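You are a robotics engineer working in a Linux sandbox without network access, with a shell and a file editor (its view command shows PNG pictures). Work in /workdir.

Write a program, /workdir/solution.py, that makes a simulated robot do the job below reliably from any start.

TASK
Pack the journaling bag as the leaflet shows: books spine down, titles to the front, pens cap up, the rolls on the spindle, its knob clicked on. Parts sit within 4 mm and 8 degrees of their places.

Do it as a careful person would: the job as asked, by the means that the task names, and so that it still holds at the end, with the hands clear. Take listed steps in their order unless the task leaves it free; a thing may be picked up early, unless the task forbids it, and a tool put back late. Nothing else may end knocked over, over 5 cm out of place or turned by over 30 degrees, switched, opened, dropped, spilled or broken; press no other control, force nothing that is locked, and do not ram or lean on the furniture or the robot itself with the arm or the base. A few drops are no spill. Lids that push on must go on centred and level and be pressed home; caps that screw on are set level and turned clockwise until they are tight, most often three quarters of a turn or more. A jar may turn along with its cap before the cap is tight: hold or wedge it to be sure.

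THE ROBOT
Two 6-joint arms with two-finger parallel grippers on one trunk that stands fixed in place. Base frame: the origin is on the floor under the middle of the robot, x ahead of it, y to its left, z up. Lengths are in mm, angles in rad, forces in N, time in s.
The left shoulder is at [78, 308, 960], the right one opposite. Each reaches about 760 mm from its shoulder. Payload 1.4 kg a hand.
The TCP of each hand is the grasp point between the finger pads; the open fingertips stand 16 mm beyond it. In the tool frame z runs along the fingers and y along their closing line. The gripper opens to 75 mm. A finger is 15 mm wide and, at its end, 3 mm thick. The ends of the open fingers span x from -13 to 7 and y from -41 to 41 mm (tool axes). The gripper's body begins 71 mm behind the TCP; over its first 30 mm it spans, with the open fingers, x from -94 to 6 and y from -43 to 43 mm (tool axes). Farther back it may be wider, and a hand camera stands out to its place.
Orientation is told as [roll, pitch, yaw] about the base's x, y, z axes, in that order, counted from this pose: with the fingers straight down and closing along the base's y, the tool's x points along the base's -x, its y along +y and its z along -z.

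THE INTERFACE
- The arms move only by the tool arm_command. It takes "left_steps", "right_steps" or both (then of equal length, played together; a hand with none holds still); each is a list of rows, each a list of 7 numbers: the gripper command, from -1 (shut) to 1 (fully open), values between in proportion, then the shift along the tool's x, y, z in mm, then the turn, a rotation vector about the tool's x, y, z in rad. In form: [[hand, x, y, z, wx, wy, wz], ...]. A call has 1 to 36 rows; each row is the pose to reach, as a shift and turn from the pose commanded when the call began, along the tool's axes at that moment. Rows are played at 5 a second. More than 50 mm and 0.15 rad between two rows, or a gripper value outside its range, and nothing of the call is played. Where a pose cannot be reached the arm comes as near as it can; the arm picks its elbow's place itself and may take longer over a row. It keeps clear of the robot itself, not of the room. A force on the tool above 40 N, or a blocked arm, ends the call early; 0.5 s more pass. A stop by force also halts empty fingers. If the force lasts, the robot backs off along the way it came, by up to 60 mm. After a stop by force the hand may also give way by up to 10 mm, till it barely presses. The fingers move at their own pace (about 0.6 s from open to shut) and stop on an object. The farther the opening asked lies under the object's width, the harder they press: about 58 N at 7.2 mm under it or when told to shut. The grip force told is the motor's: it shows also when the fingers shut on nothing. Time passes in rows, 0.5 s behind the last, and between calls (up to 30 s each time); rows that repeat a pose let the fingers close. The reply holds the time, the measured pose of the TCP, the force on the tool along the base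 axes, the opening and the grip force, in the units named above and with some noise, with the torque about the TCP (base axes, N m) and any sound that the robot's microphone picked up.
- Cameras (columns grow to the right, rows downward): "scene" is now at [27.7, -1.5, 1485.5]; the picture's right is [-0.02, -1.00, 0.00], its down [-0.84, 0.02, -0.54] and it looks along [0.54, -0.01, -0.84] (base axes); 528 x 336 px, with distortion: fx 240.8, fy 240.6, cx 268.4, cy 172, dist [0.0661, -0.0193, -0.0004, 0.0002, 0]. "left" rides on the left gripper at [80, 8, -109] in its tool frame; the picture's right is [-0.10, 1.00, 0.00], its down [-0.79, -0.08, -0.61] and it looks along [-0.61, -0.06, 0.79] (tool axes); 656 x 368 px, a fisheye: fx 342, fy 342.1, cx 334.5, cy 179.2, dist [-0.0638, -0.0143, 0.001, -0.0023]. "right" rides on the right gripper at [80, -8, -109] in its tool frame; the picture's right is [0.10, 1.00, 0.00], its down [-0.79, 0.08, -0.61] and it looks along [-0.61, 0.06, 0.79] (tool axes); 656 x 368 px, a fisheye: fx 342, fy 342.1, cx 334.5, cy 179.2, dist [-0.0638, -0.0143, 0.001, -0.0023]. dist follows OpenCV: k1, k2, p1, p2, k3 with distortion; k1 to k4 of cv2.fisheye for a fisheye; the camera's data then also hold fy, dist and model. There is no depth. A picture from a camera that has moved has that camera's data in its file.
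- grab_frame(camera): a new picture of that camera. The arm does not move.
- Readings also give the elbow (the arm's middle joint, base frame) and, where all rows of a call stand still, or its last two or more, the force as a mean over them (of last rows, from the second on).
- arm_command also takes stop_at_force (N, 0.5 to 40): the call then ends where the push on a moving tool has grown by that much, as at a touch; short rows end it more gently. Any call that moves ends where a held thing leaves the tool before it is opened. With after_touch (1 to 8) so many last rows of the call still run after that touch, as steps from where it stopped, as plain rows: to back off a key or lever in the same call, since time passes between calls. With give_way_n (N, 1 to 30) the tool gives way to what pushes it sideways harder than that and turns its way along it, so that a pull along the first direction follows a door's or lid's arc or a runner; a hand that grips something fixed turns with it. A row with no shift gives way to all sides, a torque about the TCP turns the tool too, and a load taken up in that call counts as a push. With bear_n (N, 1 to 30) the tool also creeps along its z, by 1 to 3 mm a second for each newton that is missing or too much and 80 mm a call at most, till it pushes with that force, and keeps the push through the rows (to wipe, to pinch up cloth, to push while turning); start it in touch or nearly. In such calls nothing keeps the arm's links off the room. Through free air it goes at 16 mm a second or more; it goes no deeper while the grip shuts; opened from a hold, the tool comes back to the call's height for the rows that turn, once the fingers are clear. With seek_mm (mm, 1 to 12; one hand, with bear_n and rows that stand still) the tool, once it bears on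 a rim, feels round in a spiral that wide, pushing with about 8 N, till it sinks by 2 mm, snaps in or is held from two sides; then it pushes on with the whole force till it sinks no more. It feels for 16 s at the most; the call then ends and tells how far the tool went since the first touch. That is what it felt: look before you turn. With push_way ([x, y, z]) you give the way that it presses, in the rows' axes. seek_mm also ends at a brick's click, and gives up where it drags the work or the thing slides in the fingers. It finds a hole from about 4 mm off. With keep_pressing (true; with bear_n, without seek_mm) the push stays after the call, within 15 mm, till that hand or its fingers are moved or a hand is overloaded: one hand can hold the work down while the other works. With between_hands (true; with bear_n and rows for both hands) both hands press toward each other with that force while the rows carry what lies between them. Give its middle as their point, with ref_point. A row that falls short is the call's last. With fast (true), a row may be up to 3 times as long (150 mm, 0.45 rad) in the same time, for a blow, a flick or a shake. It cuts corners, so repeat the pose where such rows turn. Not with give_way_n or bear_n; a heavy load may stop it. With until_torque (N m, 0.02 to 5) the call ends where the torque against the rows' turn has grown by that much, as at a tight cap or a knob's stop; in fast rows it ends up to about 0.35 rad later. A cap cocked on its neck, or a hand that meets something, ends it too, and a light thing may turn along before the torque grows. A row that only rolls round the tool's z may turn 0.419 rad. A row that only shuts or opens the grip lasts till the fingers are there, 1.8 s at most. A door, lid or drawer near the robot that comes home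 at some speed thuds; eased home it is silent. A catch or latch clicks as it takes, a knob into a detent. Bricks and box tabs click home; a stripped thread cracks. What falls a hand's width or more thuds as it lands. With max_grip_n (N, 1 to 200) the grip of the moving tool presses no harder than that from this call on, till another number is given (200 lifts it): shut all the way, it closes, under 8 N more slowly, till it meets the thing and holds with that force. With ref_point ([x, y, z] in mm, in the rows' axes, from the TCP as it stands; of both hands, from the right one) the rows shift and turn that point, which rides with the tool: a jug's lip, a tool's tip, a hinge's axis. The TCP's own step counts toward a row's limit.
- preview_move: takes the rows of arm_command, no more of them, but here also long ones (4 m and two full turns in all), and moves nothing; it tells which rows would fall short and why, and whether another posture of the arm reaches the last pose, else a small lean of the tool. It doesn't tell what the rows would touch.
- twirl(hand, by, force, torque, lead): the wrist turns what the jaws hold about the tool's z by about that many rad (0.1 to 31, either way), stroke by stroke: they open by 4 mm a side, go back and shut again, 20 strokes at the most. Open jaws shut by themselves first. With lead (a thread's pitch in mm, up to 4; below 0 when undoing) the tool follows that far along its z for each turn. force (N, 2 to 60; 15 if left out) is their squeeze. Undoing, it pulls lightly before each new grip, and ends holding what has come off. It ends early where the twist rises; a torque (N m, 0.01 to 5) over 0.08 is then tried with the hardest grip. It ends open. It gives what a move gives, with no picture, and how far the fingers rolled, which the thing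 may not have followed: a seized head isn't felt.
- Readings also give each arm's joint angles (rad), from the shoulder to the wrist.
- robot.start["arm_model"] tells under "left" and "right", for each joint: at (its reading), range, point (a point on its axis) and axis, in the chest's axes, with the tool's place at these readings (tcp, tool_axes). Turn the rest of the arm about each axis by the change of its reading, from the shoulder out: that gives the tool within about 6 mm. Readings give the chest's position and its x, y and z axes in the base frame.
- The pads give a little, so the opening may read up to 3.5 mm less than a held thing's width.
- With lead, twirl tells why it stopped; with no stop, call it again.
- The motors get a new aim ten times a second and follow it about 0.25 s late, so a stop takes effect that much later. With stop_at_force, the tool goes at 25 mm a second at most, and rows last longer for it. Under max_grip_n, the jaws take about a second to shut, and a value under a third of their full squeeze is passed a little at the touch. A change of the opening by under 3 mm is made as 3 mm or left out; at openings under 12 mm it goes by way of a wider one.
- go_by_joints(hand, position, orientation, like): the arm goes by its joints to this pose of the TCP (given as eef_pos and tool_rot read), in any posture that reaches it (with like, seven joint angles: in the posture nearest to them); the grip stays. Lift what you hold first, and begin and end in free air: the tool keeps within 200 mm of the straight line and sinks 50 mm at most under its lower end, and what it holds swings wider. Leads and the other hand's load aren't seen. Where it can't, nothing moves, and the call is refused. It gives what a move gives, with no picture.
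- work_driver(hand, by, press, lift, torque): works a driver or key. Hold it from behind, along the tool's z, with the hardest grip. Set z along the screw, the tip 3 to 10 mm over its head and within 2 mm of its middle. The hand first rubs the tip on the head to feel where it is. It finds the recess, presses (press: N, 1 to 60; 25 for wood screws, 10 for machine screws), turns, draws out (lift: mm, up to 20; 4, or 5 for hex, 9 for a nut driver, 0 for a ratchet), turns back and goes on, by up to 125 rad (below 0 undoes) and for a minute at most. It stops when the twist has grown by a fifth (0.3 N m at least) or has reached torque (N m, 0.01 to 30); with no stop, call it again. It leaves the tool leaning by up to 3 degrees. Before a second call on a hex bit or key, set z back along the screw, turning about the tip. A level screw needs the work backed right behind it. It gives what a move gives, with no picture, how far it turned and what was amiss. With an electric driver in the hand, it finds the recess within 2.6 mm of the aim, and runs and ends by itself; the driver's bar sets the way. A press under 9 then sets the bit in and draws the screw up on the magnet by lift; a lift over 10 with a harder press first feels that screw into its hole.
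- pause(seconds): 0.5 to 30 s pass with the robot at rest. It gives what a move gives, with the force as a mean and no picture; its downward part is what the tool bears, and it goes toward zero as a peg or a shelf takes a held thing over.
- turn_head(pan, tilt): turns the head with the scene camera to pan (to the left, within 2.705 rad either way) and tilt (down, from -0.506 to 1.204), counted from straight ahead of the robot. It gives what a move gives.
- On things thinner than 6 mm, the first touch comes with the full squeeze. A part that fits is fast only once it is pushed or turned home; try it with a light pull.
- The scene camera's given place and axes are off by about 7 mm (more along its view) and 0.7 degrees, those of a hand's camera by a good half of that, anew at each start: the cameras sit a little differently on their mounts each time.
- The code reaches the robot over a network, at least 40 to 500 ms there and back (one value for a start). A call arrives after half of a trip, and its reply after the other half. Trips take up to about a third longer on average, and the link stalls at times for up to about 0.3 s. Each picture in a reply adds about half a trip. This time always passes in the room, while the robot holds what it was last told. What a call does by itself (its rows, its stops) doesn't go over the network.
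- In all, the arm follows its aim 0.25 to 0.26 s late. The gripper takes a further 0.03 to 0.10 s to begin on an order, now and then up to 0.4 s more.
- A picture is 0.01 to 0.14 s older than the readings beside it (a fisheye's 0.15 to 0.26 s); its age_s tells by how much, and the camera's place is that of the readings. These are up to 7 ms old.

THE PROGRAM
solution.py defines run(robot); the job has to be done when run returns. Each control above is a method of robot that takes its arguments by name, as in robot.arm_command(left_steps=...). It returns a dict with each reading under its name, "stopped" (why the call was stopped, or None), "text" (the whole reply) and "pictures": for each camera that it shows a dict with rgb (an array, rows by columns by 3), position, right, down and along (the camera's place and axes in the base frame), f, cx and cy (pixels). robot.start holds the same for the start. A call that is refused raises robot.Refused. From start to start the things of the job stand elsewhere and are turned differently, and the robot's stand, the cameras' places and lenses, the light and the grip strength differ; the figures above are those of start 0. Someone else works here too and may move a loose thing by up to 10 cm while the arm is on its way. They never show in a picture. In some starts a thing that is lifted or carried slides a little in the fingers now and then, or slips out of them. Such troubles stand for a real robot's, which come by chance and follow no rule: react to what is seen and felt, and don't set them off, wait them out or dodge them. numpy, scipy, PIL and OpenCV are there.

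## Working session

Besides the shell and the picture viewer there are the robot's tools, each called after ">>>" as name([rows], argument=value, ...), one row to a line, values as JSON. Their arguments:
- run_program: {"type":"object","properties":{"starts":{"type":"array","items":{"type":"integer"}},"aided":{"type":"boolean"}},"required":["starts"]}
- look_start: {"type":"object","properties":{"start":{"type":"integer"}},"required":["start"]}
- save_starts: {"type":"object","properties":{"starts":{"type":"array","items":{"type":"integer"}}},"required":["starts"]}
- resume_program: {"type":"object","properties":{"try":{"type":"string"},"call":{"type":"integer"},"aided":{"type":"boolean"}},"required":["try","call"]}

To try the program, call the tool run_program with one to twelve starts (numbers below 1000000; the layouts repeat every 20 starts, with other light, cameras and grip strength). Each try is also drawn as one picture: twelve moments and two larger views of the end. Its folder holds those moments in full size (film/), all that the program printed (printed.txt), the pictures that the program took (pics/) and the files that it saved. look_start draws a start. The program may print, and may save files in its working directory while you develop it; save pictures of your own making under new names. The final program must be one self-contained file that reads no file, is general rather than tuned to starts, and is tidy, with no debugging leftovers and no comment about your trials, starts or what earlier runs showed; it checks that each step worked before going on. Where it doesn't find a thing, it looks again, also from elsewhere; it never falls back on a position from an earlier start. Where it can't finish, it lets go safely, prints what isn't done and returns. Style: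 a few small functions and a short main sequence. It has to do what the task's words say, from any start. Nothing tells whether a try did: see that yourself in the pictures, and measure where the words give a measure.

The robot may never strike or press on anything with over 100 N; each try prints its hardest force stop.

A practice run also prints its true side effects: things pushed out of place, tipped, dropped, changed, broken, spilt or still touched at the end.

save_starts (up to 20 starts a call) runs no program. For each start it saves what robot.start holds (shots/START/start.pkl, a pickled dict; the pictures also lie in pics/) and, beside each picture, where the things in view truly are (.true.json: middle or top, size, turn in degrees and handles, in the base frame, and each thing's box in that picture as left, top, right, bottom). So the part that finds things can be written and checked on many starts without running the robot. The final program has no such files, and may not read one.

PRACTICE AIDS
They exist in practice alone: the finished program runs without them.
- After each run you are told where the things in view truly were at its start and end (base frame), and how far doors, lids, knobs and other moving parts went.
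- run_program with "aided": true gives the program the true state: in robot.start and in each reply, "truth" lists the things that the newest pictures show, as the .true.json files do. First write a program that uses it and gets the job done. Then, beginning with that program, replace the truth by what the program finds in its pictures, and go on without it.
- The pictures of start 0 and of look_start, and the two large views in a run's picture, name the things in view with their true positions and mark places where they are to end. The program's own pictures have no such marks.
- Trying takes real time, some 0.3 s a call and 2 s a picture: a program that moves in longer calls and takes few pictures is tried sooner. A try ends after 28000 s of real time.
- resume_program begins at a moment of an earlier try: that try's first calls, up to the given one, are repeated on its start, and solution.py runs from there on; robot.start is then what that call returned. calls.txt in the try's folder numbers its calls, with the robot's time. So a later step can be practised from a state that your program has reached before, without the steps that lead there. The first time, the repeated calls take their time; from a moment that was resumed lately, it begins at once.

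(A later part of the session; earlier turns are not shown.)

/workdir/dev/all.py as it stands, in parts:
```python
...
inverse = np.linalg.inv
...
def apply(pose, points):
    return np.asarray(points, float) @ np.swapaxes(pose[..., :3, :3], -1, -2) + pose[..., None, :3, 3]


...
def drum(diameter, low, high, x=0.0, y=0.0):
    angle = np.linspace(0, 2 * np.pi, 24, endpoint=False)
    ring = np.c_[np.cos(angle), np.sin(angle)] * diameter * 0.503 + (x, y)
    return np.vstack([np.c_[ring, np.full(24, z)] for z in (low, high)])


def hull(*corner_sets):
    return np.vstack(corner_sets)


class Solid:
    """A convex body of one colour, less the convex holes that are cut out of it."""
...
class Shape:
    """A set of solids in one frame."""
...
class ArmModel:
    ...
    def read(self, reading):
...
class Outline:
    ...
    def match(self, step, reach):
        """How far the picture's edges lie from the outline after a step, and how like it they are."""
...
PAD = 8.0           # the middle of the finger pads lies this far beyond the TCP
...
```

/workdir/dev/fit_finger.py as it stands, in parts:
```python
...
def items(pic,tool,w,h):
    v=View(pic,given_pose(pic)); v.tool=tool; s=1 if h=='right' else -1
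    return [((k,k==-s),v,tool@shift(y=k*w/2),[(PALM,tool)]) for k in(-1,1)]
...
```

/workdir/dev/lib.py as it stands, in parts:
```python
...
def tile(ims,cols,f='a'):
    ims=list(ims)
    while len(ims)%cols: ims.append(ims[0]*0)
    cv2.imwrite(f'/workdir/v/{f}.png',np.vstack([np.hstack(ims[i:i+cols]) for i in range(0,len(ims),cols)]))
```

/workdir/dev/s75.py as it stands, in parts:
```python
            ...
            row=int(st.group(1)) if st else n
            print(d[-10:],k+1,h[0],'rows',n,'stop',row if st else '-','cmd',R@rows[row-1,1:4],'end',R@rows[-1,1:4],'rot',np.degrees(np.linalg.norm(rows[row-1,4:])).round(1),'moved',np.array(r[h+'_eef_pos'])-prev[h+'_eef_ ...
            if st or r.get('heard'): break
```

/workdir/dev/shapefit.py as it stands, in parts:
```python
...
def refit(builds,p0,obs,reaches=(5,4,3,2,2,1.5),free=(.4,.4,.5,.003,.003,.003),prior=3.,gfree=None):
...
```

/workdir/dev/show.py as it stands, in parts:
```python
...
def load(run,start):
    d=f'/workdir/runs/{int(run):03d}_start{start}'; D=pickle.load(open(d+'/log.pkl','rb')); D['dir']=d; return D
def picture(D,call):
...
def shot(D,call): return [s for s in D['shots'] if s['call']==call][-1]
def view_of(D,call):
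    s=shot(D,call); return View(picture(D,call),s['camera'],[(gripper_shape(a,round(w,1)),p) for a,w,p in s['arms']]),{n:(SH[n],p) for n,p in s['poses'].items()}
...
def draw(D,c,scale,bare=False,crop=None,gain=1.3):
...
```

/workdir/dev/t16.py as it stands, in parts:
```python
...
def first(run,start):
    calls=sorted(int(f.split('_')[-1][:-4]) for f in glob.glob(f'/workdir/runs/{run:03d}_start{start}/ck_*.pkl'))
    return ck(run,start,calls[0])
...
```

View /workdir/v/a.png

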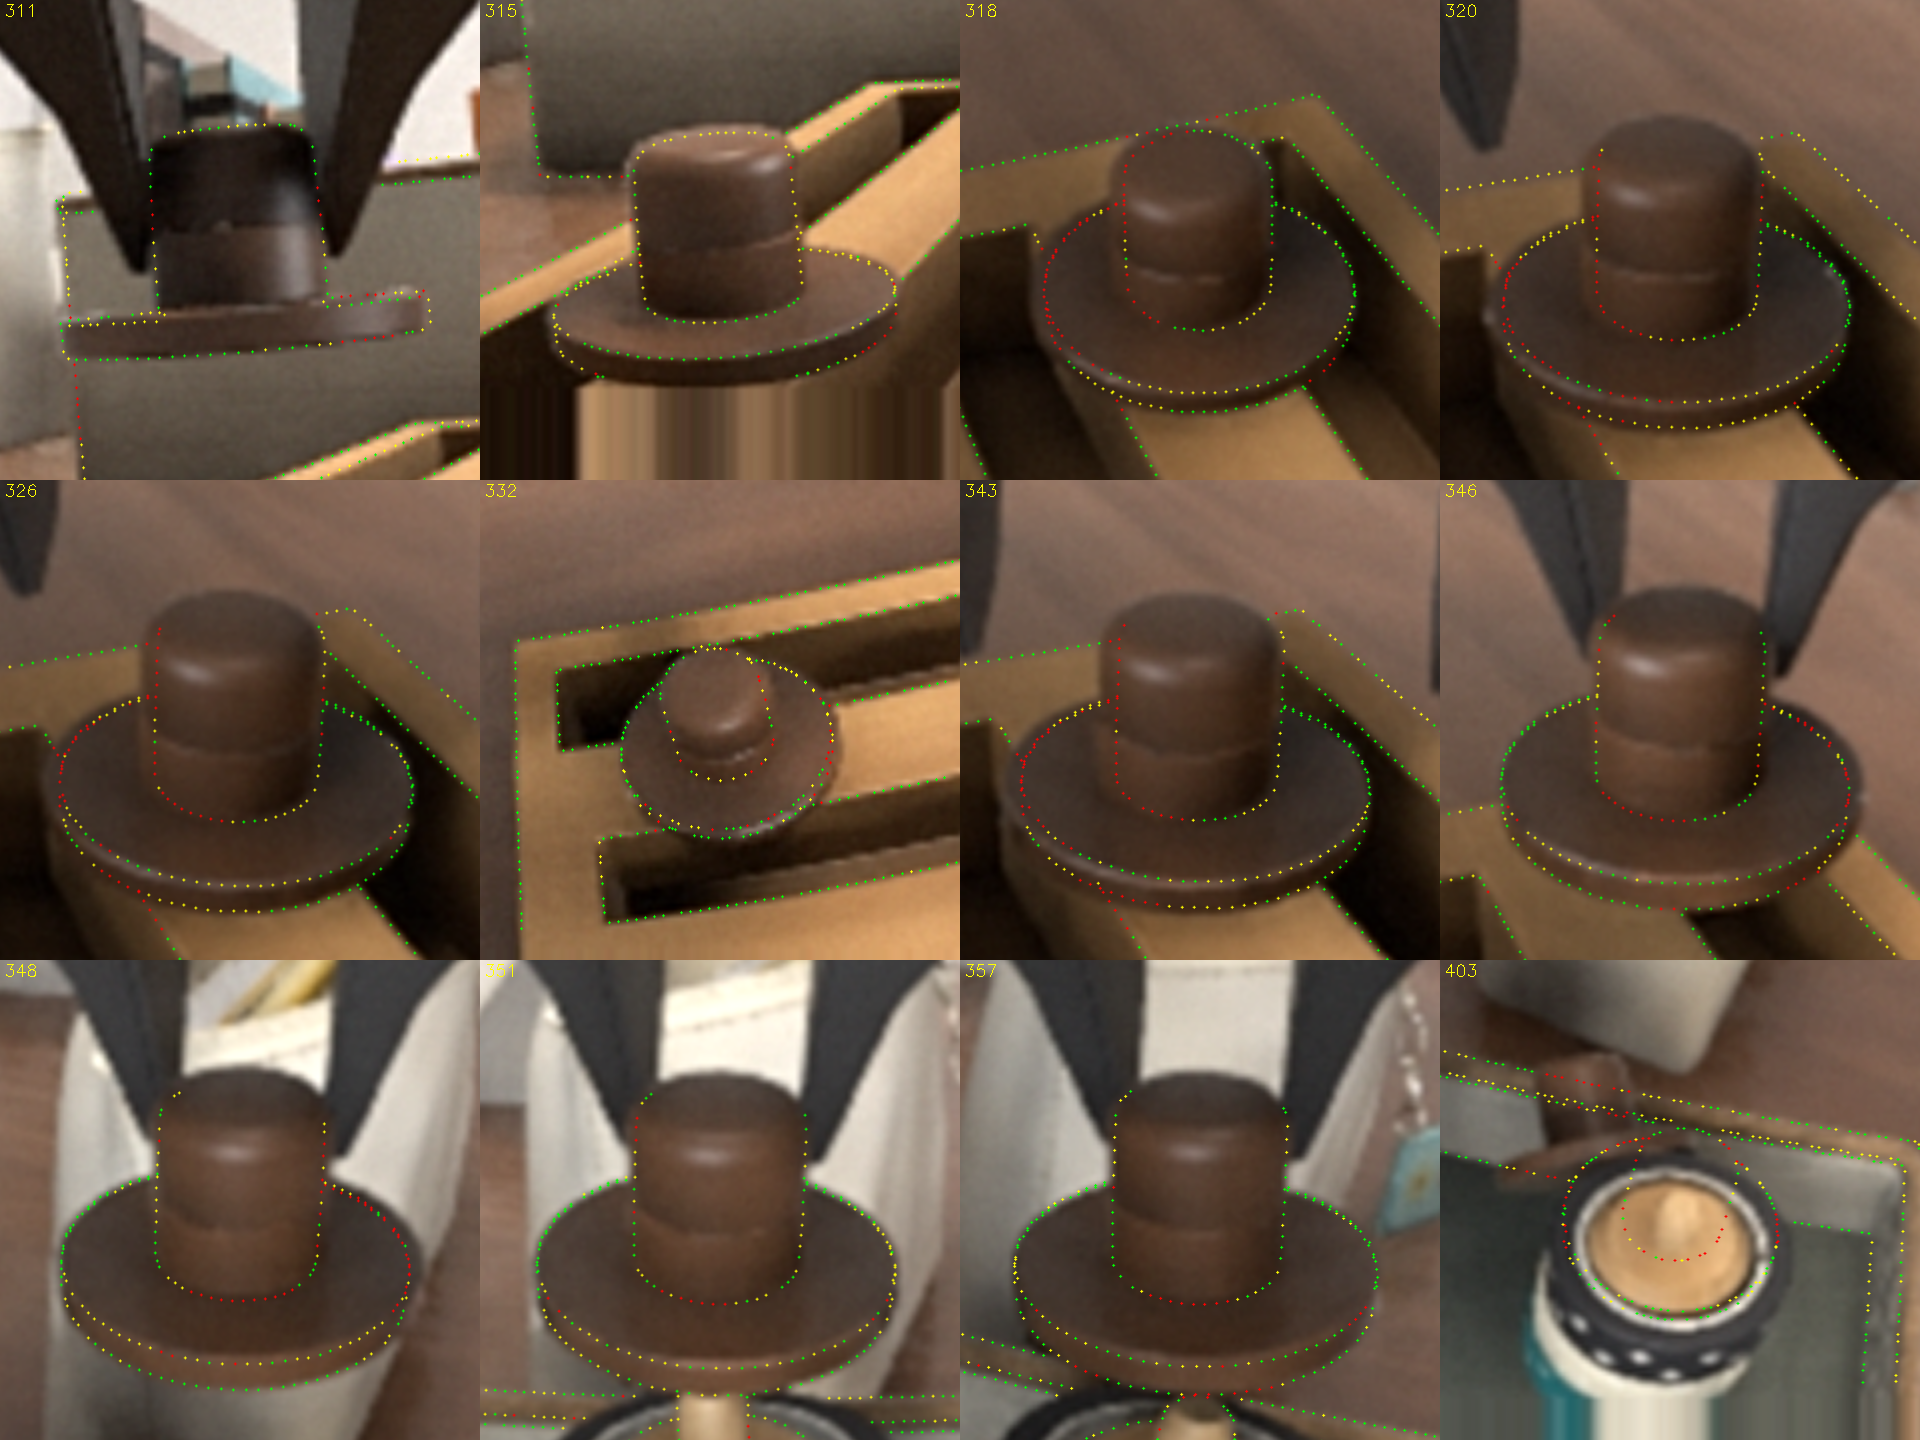

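```bash
cd /workdir; for d in runs/02[123]_start*; do awk '/===== knob/{f=1} /===== eraser/{f=0} f' $d/notes.txt | grep -E "PLAN|taken" | cut -c1-110 | tr '\n' '|' | sed "s/^/${d:5} /; s/PLAN knob//g"; echo; done; sed -n 1,80p dev/shapefit.py; sed -n 1,40p dev/lib.py
```

```text
022_start70 [234]  right 1.9 w17 [-4.  -4.  22.5] [ 0.5  0.5 -0.7] bag [85. 32.]|[247] taken 15.6 [-6.9 -0.2 -1.4 -0.1  0.3  0.2]|
022_start71 [190]  left 1.3 w17 [-0.  -4.  23.7] [ 0.   0.5 -0.9] bag [85. 32.]|[197] taken 16.3 [ 1.2 -0.1  1.5  0.   1.2 -0.3]|
022_start72 [615]  left 1.0 w17 [-1.5  1.5 24.5] [ 0.2 -0.2 -1. ] bag [85. 32.]|[622] taken 16.6 [ 1.9 -0.3  1.2  0.1  0.9 -0.3]|
022_start73 [336]  left 1.3 w17 [-3.5  2.  23.7] [ 0.4 -0.3 -0.9] bag [85. 32.]|[343] taken 16.6 [ 2.2  0.   1.4 -0.   0.7 -0. ]|
022_start74 [187]  left 1.8 w17 [-2.8 -4.9 22.5] [ 0.4  0.6 -0.7] bag [85. 32.]|[195] taken 16.4 [ 2.2 -0.   1.4 -0.1  0.7  0.1]|
022_start75 [208]  left 1.0 w17 [ 0.5 -0.9 24.7] [-0.1  0.1 -1. ] bag [85. 32.]|[215] taken 16.6 [-0.  -0.  -3.1  0.   0.3  0.1]|
022_start76 [182]  left 1.0 w17 [ 1.  -1.8 24.5] [-0.1  0.2 -1. ] bag [85. 32.]|[192] taken 16.6 [ 1.   0.1  2.  -0.   1.  -0. ]|
022_start77 [191]  left 1.1 w17 [ 0.5 -2.  24.5] [-0.1  0.2 -1. ] bag [85. 32.]|[198] taken 16.8 [-2.1 -0.2 -1.8  0.   0.1 -0.2]|
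022_start78 [190]  left 1.8 w17 [-4.9  2.8 22.5] [ 0.6 -0.4 -0.7] bag [85. 32.]|[200] taken 16.6 [ 2.9 -0.1  1.6  0.   0.7 -0.1]|
022_start79 [241]  left 1.2 w17 [ 0.8 -3.  24.2] [-0.1  0.4 -0.9] bag [85. 32.]|[249] taken 16.3 [ 0.4  0.   2.4 -0.   1.6 -0. ]|
023_start80 [231]  left 5.1 w17 [ 0.  -0.  24.8] [ 0.  0. -1.] rack [ 60.  -38.5]|[239] taken 16.8 [ 0.7 -0.1  1.4  0.   0.6  0.1]|[247]  right 1.3 w17 [-1.5 -1.5 24.5] [ 0.2  0.2 -1. ] bag [85. 32.]|[261] taken 16.2 [-0.5  0.1  1.6 -0.2  1.3  0. ]|
023_start81 [188]  left 1.8 w17 [-5.5  1.5 22.5] [ 0.7 -0.2 -0.7] bag [85. 32.]|[195] taken 16.7 [ 2.9  0.1  0.3 -0.   0.7  0. ]|
023_start82 [179]  left 1.3 w17 [-2.8  2.8 23.7] [ 0.4 -0.4 -0.9] bag [85. 32.]|[186] taken 16.7 [ 2.1  0.1  1.3 -0.   1.   0. ]|
023_start83 [184]  left 1.1 w17 [ 0.5 -2.  24.5] [-0.1  0.2 -1. ] bag [85. 32.]|[191] taken 16.8 [-0.3  0.   1.3 -0.1  0.9 -0.2]|
023_start84 [195]  left 1.8 w17 [-5.7  0.  22.5] [ 0.7  0.  -0.7] bag [85. 32.]|[213]  left 1.8 w17 [-4.9 -2.8 22.5] [ 0.6  0.4 -0.7] bag [85. 32.]|[226] taken 16.3 [-3.4  0.1 -0.4 -0.1 -0.5  0. ]|
023_start85 [187]  left 1.3 w17 [ 1.  -3.9 23.7] [-0.1  0.5 -0.9] bag [85. 32.]|[194] taken 16.8 [-0.9  0.1  2.5 -0.1  1.1 -0. ]|
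023_start86 [220]  left 1.3 w17 [-2.   3.5 23.7] [ 0.3 -0.4 -0.9] bag [85. 32.]|[227] taken 16.8 [ 0.1 -0.   0.4 -0.2  1.2 -0.4]|
023_start87 [246]  right 2.8 w17 [-4.5 -4.5 21.7] [ 0.6  0.6 -0.6] bag [85. 32.]|[253] taken 16.3 [-0.6 -0.2 -3.4 -0.3  0.5 -0.2]|
023_start88 [222]  left 3.2 w17 [-3.2  5.5 21.7] [ 0.4 -0.7 -0.6] bag [85. 32.]|[230] taken 16.6 [-1.7 -0.   2.8  0.1  0.7  0.2]|[315]  right 1.6 w17 [-2.  -3.5 23.7] [ 0.2  0.4 -0.9] bag [85. 32.]|[332]  right 1.6 w17 [-2.  -3.5 23.7] [ 0.3  0.4 -0.9] bag [85. 32.]|[346] taken 15.2 [-7.7 -0.  -3.  -0.  -0.2 -0.1]|
023_start89 [207]  left 1.0 w17 [-1.8 -1.  24.5] [ 0.2  0.1 -1. ] bag [85. 32.]|[215] taken 16.7 [-2.3 -0.   5.6 -0.1  0.9 -0.4]|
from show import *
_init=Solid.__init__
def _keep(self,corners,*a): _init(self,corners,*a); self.raw=np.array(corners,float)
Solid.__init__=_keep
def allsolids(sh): return list(sh.solids)+[h for s in sh.solids for h in s.holes]
def displacement(build,p):
    "shape and, per edge sample, d point / d params"
    sh=build(**p); S=allsolids(sh); D=[]
    dC=[[t.raw-s.raw for s,t in zip(S,allsolids(build(**{**p,k:p[k]+.05})))] for k in p]; P=[]
    for j,s in enumerate(S):
        rel=s.raw[None]-s.edges[:,None,0]; t=unit(s.edges[:,1])[:,None]; al=(rel*t).sum(-1); on=np.linalg.norm(rel-al[...,None]*t,axis=-1)<1e-3
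        a=np.where(on,al,1e9).argmin(1); b=np.where(on,al,-1e9).argmax(1); r=np.arange(len(a)); u=(-al[r,a]/(al[r,b]-al[r,a]))[:,None,None]
        d=np.stack([c[j] for c in dC],-1)/.05; D.append(d[a]*(1-u)+d[b]*u); P.append(s.edges[:,0])
    return sh,np.vstack(D),cKDTree(np.vstack(P))
def refit(builds,p0,obs,reaches=(5,4,3,2,2,1.5),free=(.4,.4,.5,.003,.003,.003),prior=3.,gfree=None):
    "obs: groups; a group is a list of (key,view,pose,scene) that share one small step, in the frame `anchor`"
    p=dict(p0); n=len(p); steps=np.zeros((len(obs),6))
    for reach in reaches:
        M={k:displacement(b,p) for k,b in builds.items()}; x=np.array([p[k]-p0[k] for k in p])
        Hs=np.eye(n)/prior**2; g=-x/prior**2; keep=[]; Q=[]
        for v,(anchor,group) in enumerate(obs):
            A=[];J=[];d=[];l=[]
            for key,view,pose,scene in group:
                sh,D,tree=M[key]; an=anchor(view); pose2=an@pose_of(steps[v])@inverse(an)@pose
                o=Outline(view,sh,pose2,scene,1500)
                if len(o.pixels)<10: continue
                dd,ll=o.match(np.zeros(6),reach); j=np.einsum('nij,ni->nj',o.slopes,o.normals)
                A.append(np.einsum('ni,nik->nk',j[:,:3],D[tree.query(o.points)[1]])); J.append(j@adjoint(inverse(pose)@an)); d.append(dd); l.append(ll)
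            if not A: keep.append(None); continue
            A,J,d,l=np.vstack(A),np.vstack(J),np.concatenate(d),np.concatenate(l)
            w=l/(1+(d/(.4*reach))**2); Q.append(np.mean(l*np.exp(-d*d)))
            D=J.T*w@J+np.diag(np.array(free)**-2.); e=J.T*w@d-steps[v]/np.square(free); Cc=A.T*w@J
            Hs+=A.T*w@A-Cc@np.linalg.solve(D,Cc.T); g+=A.T*w@d-Cc@np.linalg.solve(D,e); keep.append((D,e,Cc))
        x=np.linalg.solve(Hs,g); p={k:p[k]+dx for k,dx in zip(p,x)}
        for v,k in enumerate(keep):
            if k: steps[v]+=np.linalg.solve(k[0],k[1]-k[2].T@x)
    sd=np.sqrt(np.diag(inverse(Hs)))
    print(' q %.2f n %d '%(np.mean(Q),len(Q)),', '.join(f"{k}={p[k]:.1f}{'?' if s>.5 else ''}" for k,s in zip(p,sd)))
    return p,steps
def observations(D,name,minlen=60,key=0,calls=None,minq=0):
    out=[]
    for x in D['shots']:
        if name in x['fits'] and x['fits'][name][1]>minlen and x['fits'][name][0]>minq and (calls is None or x['call'] in calls):
            v=View(picture(D,x['call']),x['camera'])
            if not v.fisheye: continue
            v.call=x['call']; hands=[(gripper_shape(a,round(w,1)),p) for a,w,p in x['arms']]
            out.append((lambda v,p=x['poses'][name]:p,[(key,v,x['poses'][name],hands+[(SH[k],p) for k,p in x['poses'].items() if k!=name])]))
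    return out
def moved(obs,steps):
    return [(lambda v,p=g[0][2]@pose_of(s):p,[(k,v,p@pose_of(s),sc) for k,v,p,sc in g]) for (a,g),s in zip(obs,steps)]
import glob,pickle,json,time,sys
exec(compile(''.join(open(f).read() for f in sorted(glob.glob('/workdir/src/p[0-9]*.py'))),'/workdir/dev/all.py','exec'))
open('/workdir/dev/all.py','w').write(''.join(open(f).read() for f in sorted(glob.glob('/workdir/src/p[0-9]*.py'))))
np.set_printoptions(suppress=True,linewidth=170,precision=2)
def truth(s):
    T=[]
    for f in glob.glob(f'/workdir/shots/{s}/pics/*.true.json'):
        L=json.load(open(f))['things']
        if len(L)>len(T): T=L
    return T
def overlay(view,outs,s=2,crop=None,gain=1):
    im=cv2.resize(np.clip(view.picture['rgb'][...,::-1]*float(gain),0,255).astype(np.uint8),None,fx=s,fy=s,interpolation=cv2.INTER_CUBIC)
    k=im.shape[1]/view.size[0]
    for o in outs:
        if len(o.pixels)==0: continue
        d,l=o.match(np.zeros(6),2.)
        for p,a,b in zip(o.pixels,d,l):
            c=(0,255,0) if b>.3 and abs(a)<.7 else (0,255,255) if b>.3 else (0,0,255)
            cv2.circle(im,tuple(((p+.5)*k-.5).round().astype(int)),0 if s<2 else 1,c,-1)
    if crop is not None:
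        (x,y),w=crop; im=cv2.getRectSubPix(im,(int(w*s),int(w*s)),(float(x*s),float(y*s)))
    return im[::-1,::-1] if view.fisheye else im
def tile(ims,cols,f='a'):
    ims=list(ims)
    while len(ims)%cols: ims.append(ims[0]*0)
    cv2.imwrite(f'/workdir/v/{f}.png',np.vstack([np.hstack(ims[i:i+cols]) for i in range(0,len(ims),cols)]))
```

```bash
cd /workdir/dev; export OMP_NUM_THREADS=1; cat > s76.py <<'E'
from show import *
from scipy.spatial import cKDTree
import shapefit as sf
from shapefit import refit
import re
def knob(fd=36.2,fh=3.5,sd=16.7,sd2=16.2,h=20.8,td=13.8):
    return Shape(Solid(drum(fd, 0, fh-.3), (100, 80, 68)), Solid(drum(fd, fh-.3, fh), (84, 70, 62)),
                      Solid(hull(drum(sd, fh, 10), drum(sd2, h-1.3, h-1.2), drum(td, h-.1, h)), (92, 74, 64)))
P0=dict(fd=36.2,fh=3.5,sd=16.7,sd2=16.2,h=20.8,td=13.8)
def group(D,calls,rel=None):
    G=[]
    s0=shot(D,calls[-1]); pose=s0['poses']['knob']
    for c in calls:
        v,sc=view_of(D,c)
        if rel: # camera in the frame of the reference thing
            T=s0['poses'][rel]@inverse(shot(D,c)['poses'][rel]); v.pose=T@v.pose; v.hands=[(a,T@b) for a,b in v.hands]; sc={k:(a,T@b) for k,(a,b) in sc.items()}
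        G.append((0,v,pose,[x for k,x in sc.items() if k!='knob']))
    return (lambda v,p=pose:p,G)
if __name__=='__main__':
  D=load(23,88)
  for calls,rel in (([315,318,320,323,326],'rack'),([332,335,337,340,343],'rack'),([225,227],None)):
    for zf in (.3,5):
        p,st=refit({0:knob},P0,[group(D,calls,rel)],reaches=(6,5,4,3,2,2,1.5),free=(8,8,zf,.003,.003,.003)); print(calls,zf,st[0,:3],shot(D,calls[-1])['poses']['knob'][:3,3],shot(D,calls[-1])['poses']['rack'][:3,3])
E
python s76.py; grep -n "knob" ../runs/023_start80/notes.txt | awk -F'[][]' '$2>=231 && $2<=262' | cut -c1-150;  grep -n "knob" ../runs/022_start70/notes.txt | awk -F'[][]' '$2>=231 && $2<=262' | cut -c1-170
```

```text
205:[231] ===== knob
206:[231] PLAN knob left 5.1 w17 [ 0.  -0.  24.8] [ 0.  0. -1.] rack [ 60.  -38.5]
207:[234]   look l knob:0.39/238/2.4
208:[236]   look l knob:0.38/269/1.8
209:[239]   look l knob:0.30>0.34/265/2.4
212:[241]   look l bag:0.56/792/1.5 rack:0.40/1487/0.4 knob:0.26>0.38/403/8.2
216:[244] SINK knob True xyz [-0.3 -1.   5.3] deg [-0.8  0.3  0.5] F [-1.1  0.6 10.7]
217:[247]   look l bag:0.55/708/0.4 rack:0.45/1585/0.4 knob:0.31/414/2.1
218:[247] PLAN knob right 1.3 w17 [-1.5 -1.5 24.5] [ 0.2  0.2 -1. ] bag [85. 32.]
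219:[250]   look r bag:0.54/902/4.4 rack:0.47/1851/2.2 knob:0.29/404/0.6
220:[252]   look r bag:0.51/947/2.1 rack:0.45/1459/1.9 knob:0.25/469/0.5
221:[255]   look r bag:0.51/985/1.3 rack:0.44/1676/0.4 knob:0.26/472/0.7
222:[258]   look r bag:0.53/944/0.4 rack:0.45/1495/0.6 knob:0.25/472/0.4
223:[261]   look r bag:0.53/1088/0.7 rack:0.45/1475/0.7 knob:0.39/399/4.3
213:[234] ===== knob
214:[234] PLAN knob right 1.9 w17 [-4.  -4.  22.5] [ 0.5  0.5 -0.7] bag [85. 32.]
215:[236]   look r rack:0.48/574/2.6 knob:0.39/256/0.9
216:[238]   look r rack:0.25/757/1.0 knob:0.34/230/0.8
217:[241]   look r rack:0.29/684/0.6 knob:0.35/252/1.4
218:[244]   look r rack:0.30/670/0.8 knob:0.33>0.35/260/1.7
219:[247]   look r rack:0.40/693/0.9 knob:0.32>0.35/269/5.1
222:[249]   look r bag:0.49/1067/1.0 rack:0.39>0.64/333/3.4 knob:0.36/258/4.4 correc:0.48/65/0.4
223:[251]   look r bag:0.54/1546/0.5 rack:0.65/341/0.1 knob:0.33>0.39/217/6.0 correc:0.46>0.49/83/1.3
228:[254] ENTER knob True
234:[259] PACKED knob [ 0. -0.  0.] [ 0. -0.]Traceback (most recent call last):
  File "/workdir/dev/s76.py", line 23, in <module>
    p,st=refit({0:knob},P0,[group(D,calls,rel)],reaches=(6,5,4,3,2,2,1.5),free=(8,8,zf,.003,.003,.003)); print(calls,zf,st[0,:3],shot(D,calls[-1])['poses']['knob'][:3,3],shot(D,calls[-1])['poses']['rack'][:3,3])
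         ~~~~~^^^^^^^^^^^^^^^^^^^^^^^^^^^^^^^^^^^^^^^^^^^^^^^^^^^^^^^^^^^^^^^^^^^^^^^^^^^^^^^^^^^^^^^^^
  File "/workdir/dev/shapefit.py", line 19, in refit
    M={k:displacement(b,p) for k,b in builds.items()}; x=np.array([p[k]-p0[k] for k in p])
         ~~~~~~~~~~~~^^^^^
  File "/workdir/dev/shapefit.py", line 14, in displacement
    return sh,np.vstack(D),cKDTree(np.vstack(P))
                           ^^^^^^^
NameError: name 'cKDTree' is not defined
```

```bash
cd /workdir/dev; export OMP_NUM_THREADS=1; sed -i '1a from scipy.spatial import cKDTree' shapefit.py; python s76.py; rm -f ../v/a.png; python - <<'E'
from show import *
ims=[]
for r,s,cs in ((23,80,(234,236,239,241,247,250,258,261)),(22,70,(236,238,244,247,249,251))):
    D=load(r,s); ims+=[draw(D,c,3,False,('knob',130)) for c in cs]
tile(ims,5)
E
```

```text
 q 0.44 n 1  fd=38.2, fh=3.3, sd=17.0, sd2=17.5, h=20.6, td=15.3?
[315, 318, 320, 323, 326] 0.3 [-0.76  0.57  0.09] [419.93 169.17 777.93] [370.61 121.51 749.55]
 q 0.44 n 1  fd=38.2, fh=3.2, sd=17.0, sd2=17.4, h=20.7, td=15.0?
[315, 318, 320, 323, 326] 5 [-0.77  0.55  0.13] [419.93 169.17 777.93] [370.61 121.51 749.55]
 q 0.43 n 1  fd=38.2, fh=3.2, sd=16.9, sd2=17.6, h=20.6, td=15.3?
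[332, 335, 337, 340, 343] 0.3 [-1.26 -0.3   0.54] [419.71 167.3  777.58] [370.63 121.64 749.58]
 q 0.44 n 1  fd=38.2, fh=0.3, sd=17.0, sd2=17.6, h=17.9, td=14.9?
[332, 335, 337, 340, 343] 5 [-1.38 -0.49  3.59] [419.71 167.3  777.58] [370.63 121.64 749.58]
 q 0.50 n 1  fd=37.7, fh=3.7, sd=17.5, sd2=17.4, h=22.0, td=13.7?
[225, 227] 0.3 [ 1.76 -3.05 -0.79] [351.23 354.69 750.3 ] [370.96 120.92 749.63]
 q 0.50 n 1  fd=37.8, fh=3.9, sd=17.5, sd2=17.4, h=22.2, td=13.6?
[225, 227] 5 [ 2.   -3.49 -1.03] [351.23 354.69 750.3 ] [370.96 120.92 749.63]
```

View /workdir/v/a.png

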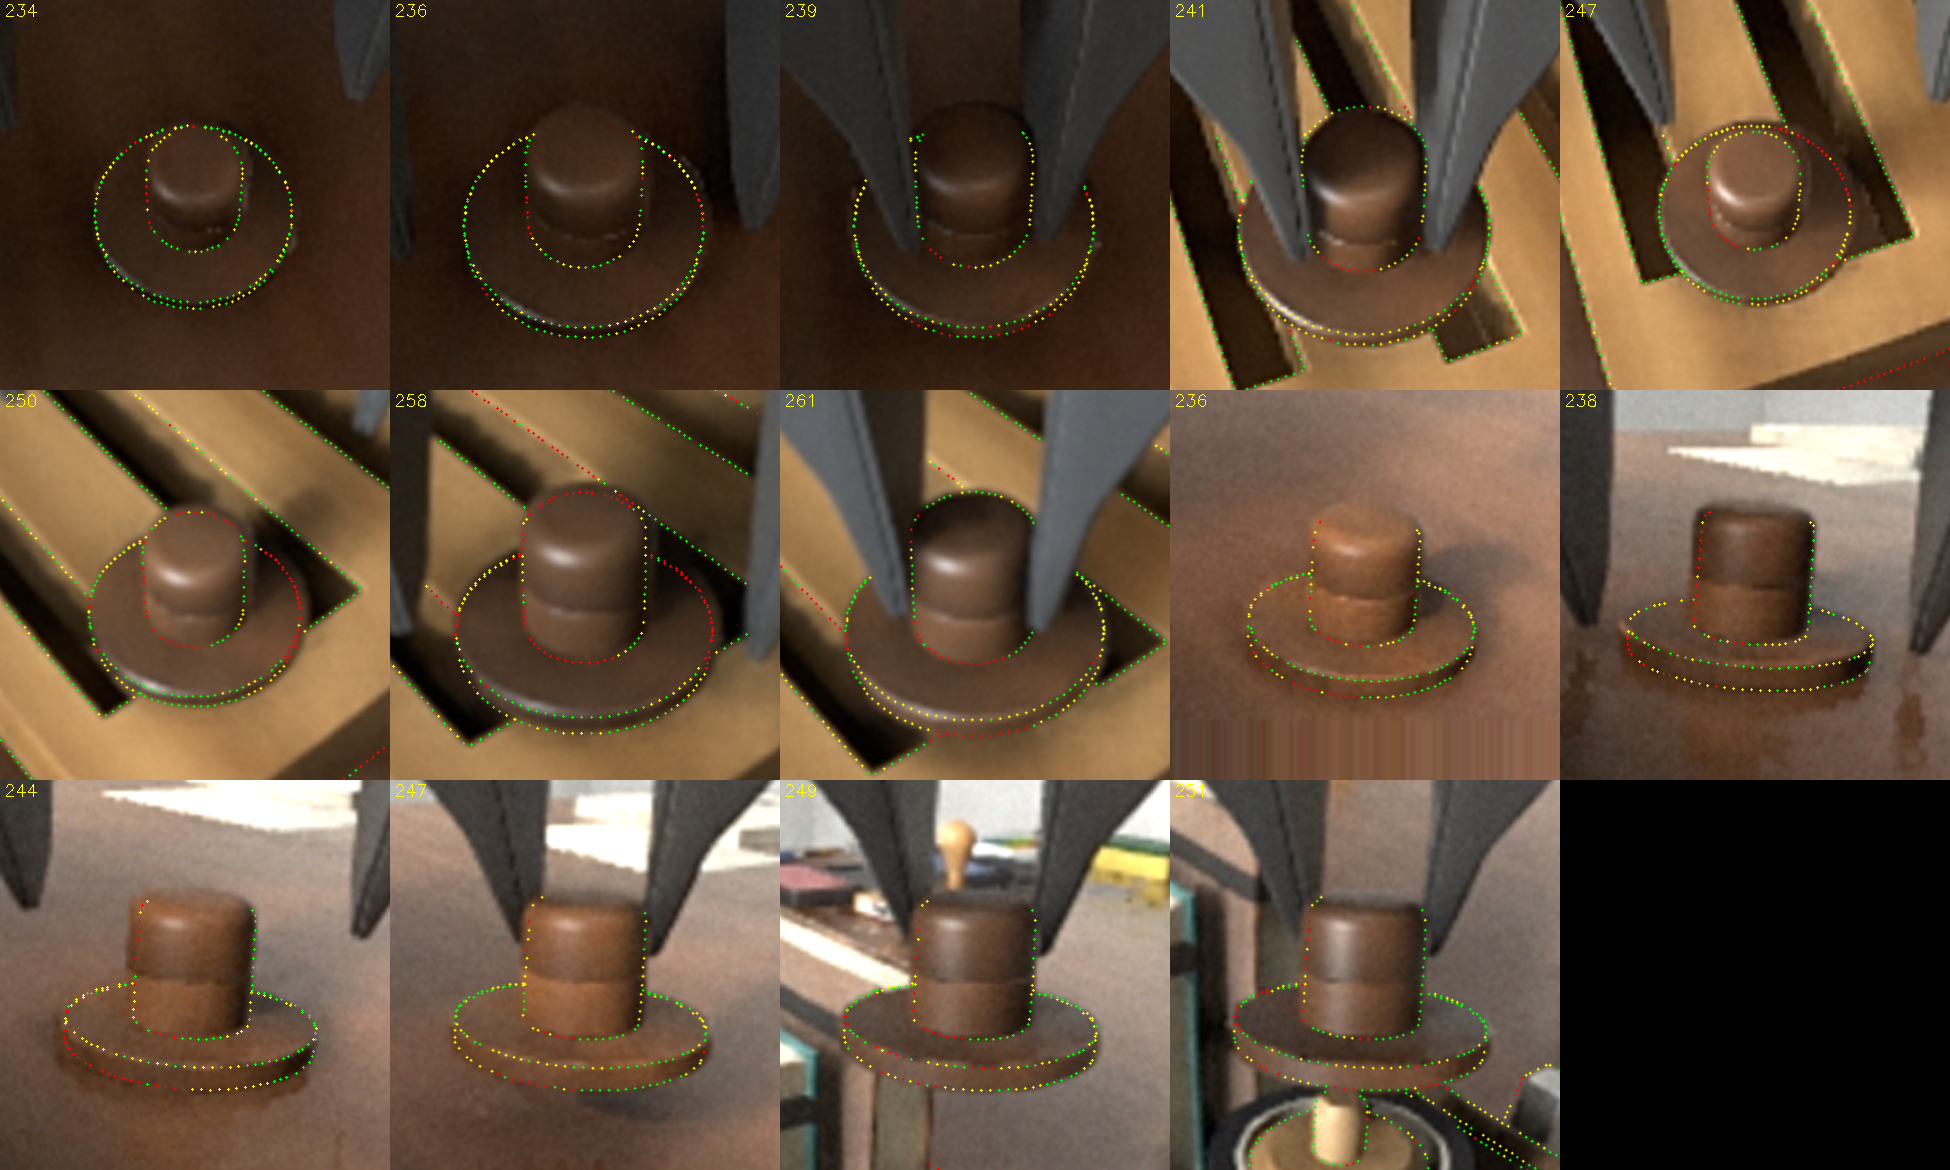

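```bash
cd /workdir/dev; export OMP_NUM_THREADS=1; cat > s77.py <<'E'
# misses of the hand at each reach look
from show import *
import re
np.set_printoptions(precision=1)
rows=[]
for d in sorted(glob.glob('/workdir/runs/02[23]_start*')):
    D=pickle.load(open(d+'/log.pkl','rb')); notes=open(d+'/notes.txt').read().split('\n')
    S={s['call']:s for s in D['shots']}
    for i,l in enumerate(notes):
        m=re.match(r'\[(\d+)\] PLAN (.*) (left|right) \S+ w\d+ \[(.*?)\] \[(.*?)\]',l)
        if not m: continue
        name=m[2]; side=int(m[3]=='right'); g=np.array(m[4].split(),float); z=np.array(m[5].split(),float)
        calls=[]
        for l2 in notes[i+1:]:
            if ' look ' in l2: calls.append(int(l2[1:l2.index(']')]))
            else: break
        if 'taken' in l2: calls=calls[:-1]
        out=[]
        for c in calls[1:]:
            s=S[c]; T=s['arms'][side][2]; P=s['poses'][name]
            want=apply(P,[g+z*PAD])[0]; out.append((apply(T,[(0,0,PAD)])[0]-want)@T[:3,:3])
        if out: rows.append((d[-2:],calls[0],name,side,np.array(out),z[2],D['log'][calls[-1]-2][2][('left','right')[side]+'_joint angles'],D['log'][calls[-1]-2][2][('left','right')[side]+'_force']))
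n=np.array([len(r[4]) for r in rows]); print(np.bincount(n))
last=np.array([r[4][-1] for r in rows]); print('last mean',last.mean(0),'sd',last.std(0)); first=np.array([r[4][0] for r in rows]); print('first mean',first.mean(0),'sd',first.std(0))
for r in rows:
    if len(r[4])==3 and (np.abs(r[4][-1])>(3,4,4)).any() or r[2]=='knob' and len(r[4])>1: print(r[0],r[1],r[2][:6],'lr'[r[3]],*r[4],r[5],np.array(r[6]).round(2).tolist(),r[7])
E
python s77.py
```

```text
[  0 351  33  14]
last mean [ 0.3 -0.2  0.2] sd [1.6 1.3 1.3]
first mean [ 0.3 -0.2 -0. ] sd [1.9 1.4 1.9]
70 236 knob r [ 5.7 -0.4  1. ] [-6.1  1.4 -2.8] [-9.5  0.7 -3.4] -0.7 [1.08, 1.32, 0.0, 0.65, 0.4, 1.8, 0.21] [-0.4, -1.9, 0.4]
74 247 correc r [ 4.1 -4.2  1.2] [ 4.5 -3.9  2.5] [ 4.3 -4.4 -0.3] -1.0 [0.37, 1.23, 0.0, 0.53, 1.02, 1.75, 0.92] [-4.6, -1.5, -0.5]
75 229 eraser l [4.8 1.7 3.6] [5.5 2.5 4.1] [3.4 1.3 2. ] -0.9 [1.02, 1.15, 0.0, 0.71, 0.94, 2.0, 0.96] [0.1, -0.5, 0.3]
75 259 correc r [ 3.9 -0.9  2.7] [ 5.3 -0.1  2.3] [ 3.5 -1.1  2. ] -0.7 [-0.04, 0.17, 0.0, 2.59, -0.39, 1.52, -0.16] [0.4, -0.3, 1.5]
76 184 knob l [1.9 1.5 4.2] [0.6 2.1 1.2] -1.0 [-0.81, 0.42, 0.0, 2.19, 0.45, 1.86, 1.28] [0.3, -0.2, 1.3]
76 263 ink pa r [ 3.4  0.5 -0.8] [ 4.1 -0.1  0.6] [ 4.1 -1.6  1.8] -1.0 [-0.39, 0.23, 0.0, 2.4, 0.61, 1.57, 0.56] [0.3, 0.1, -0.2]
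78 192 knob l [-0.7 -0.7  4.2] [ 2.7 -1.3  1.4] -0.7 [-0.65, 0.59, 0.0, 2.09, 0.11, 0.84, -1.03] [-0.6, -0.4, 0.6]
80 250 knob r [ 5.7 -0.6  4.5] [-3.1 -0.  -3.7] [3.  0.1 2.3] -1.0 [0.71, 1.16, 0.0, 0.74, 0.94, 1.56, 0.08] [1.2, 0.8, 0.0]
84 215 knob l [-3.2 -0.3 -0.7] [-4.2 -0.3 -0.4] [-3.  -0.7 -0.7] -0.7 [-0.67, 0.82, 0.0, 1.71, -0.16, 1.47, -0.11] [-1.3, -0.3, 0.1]
87 117 travel l [ 5.8 -2.8  1.3] [ 0.2 -4.7  1. ] [ 4.2 -0.5  1.6] -0.4 [0.08, 1.33, 0.0, 0.45, 1.18, 0.36, -1.38] [-0.3, -0.6, 0.8]
88 318 knob r [-9.8 -3.7 -4.5] [-15.2  -2.4  -4.4] [-13.8  -1.2  -4. ] -0.9 [0.91, 1.06, 0.0, 0.94, 0.52, 1.55, 0.02] [1.3, 0.7, -0.1]
88 335 knob r [-7.7 -3.7 -4.5] [-9.3 -1.  -1.7] [-7.2  0.6 -3. ] -0.9 [0.91, 1.05, 0.0, 0.96, 0.52, 1.54, 0.02] [-3.1, -2.2, -0.1]
```

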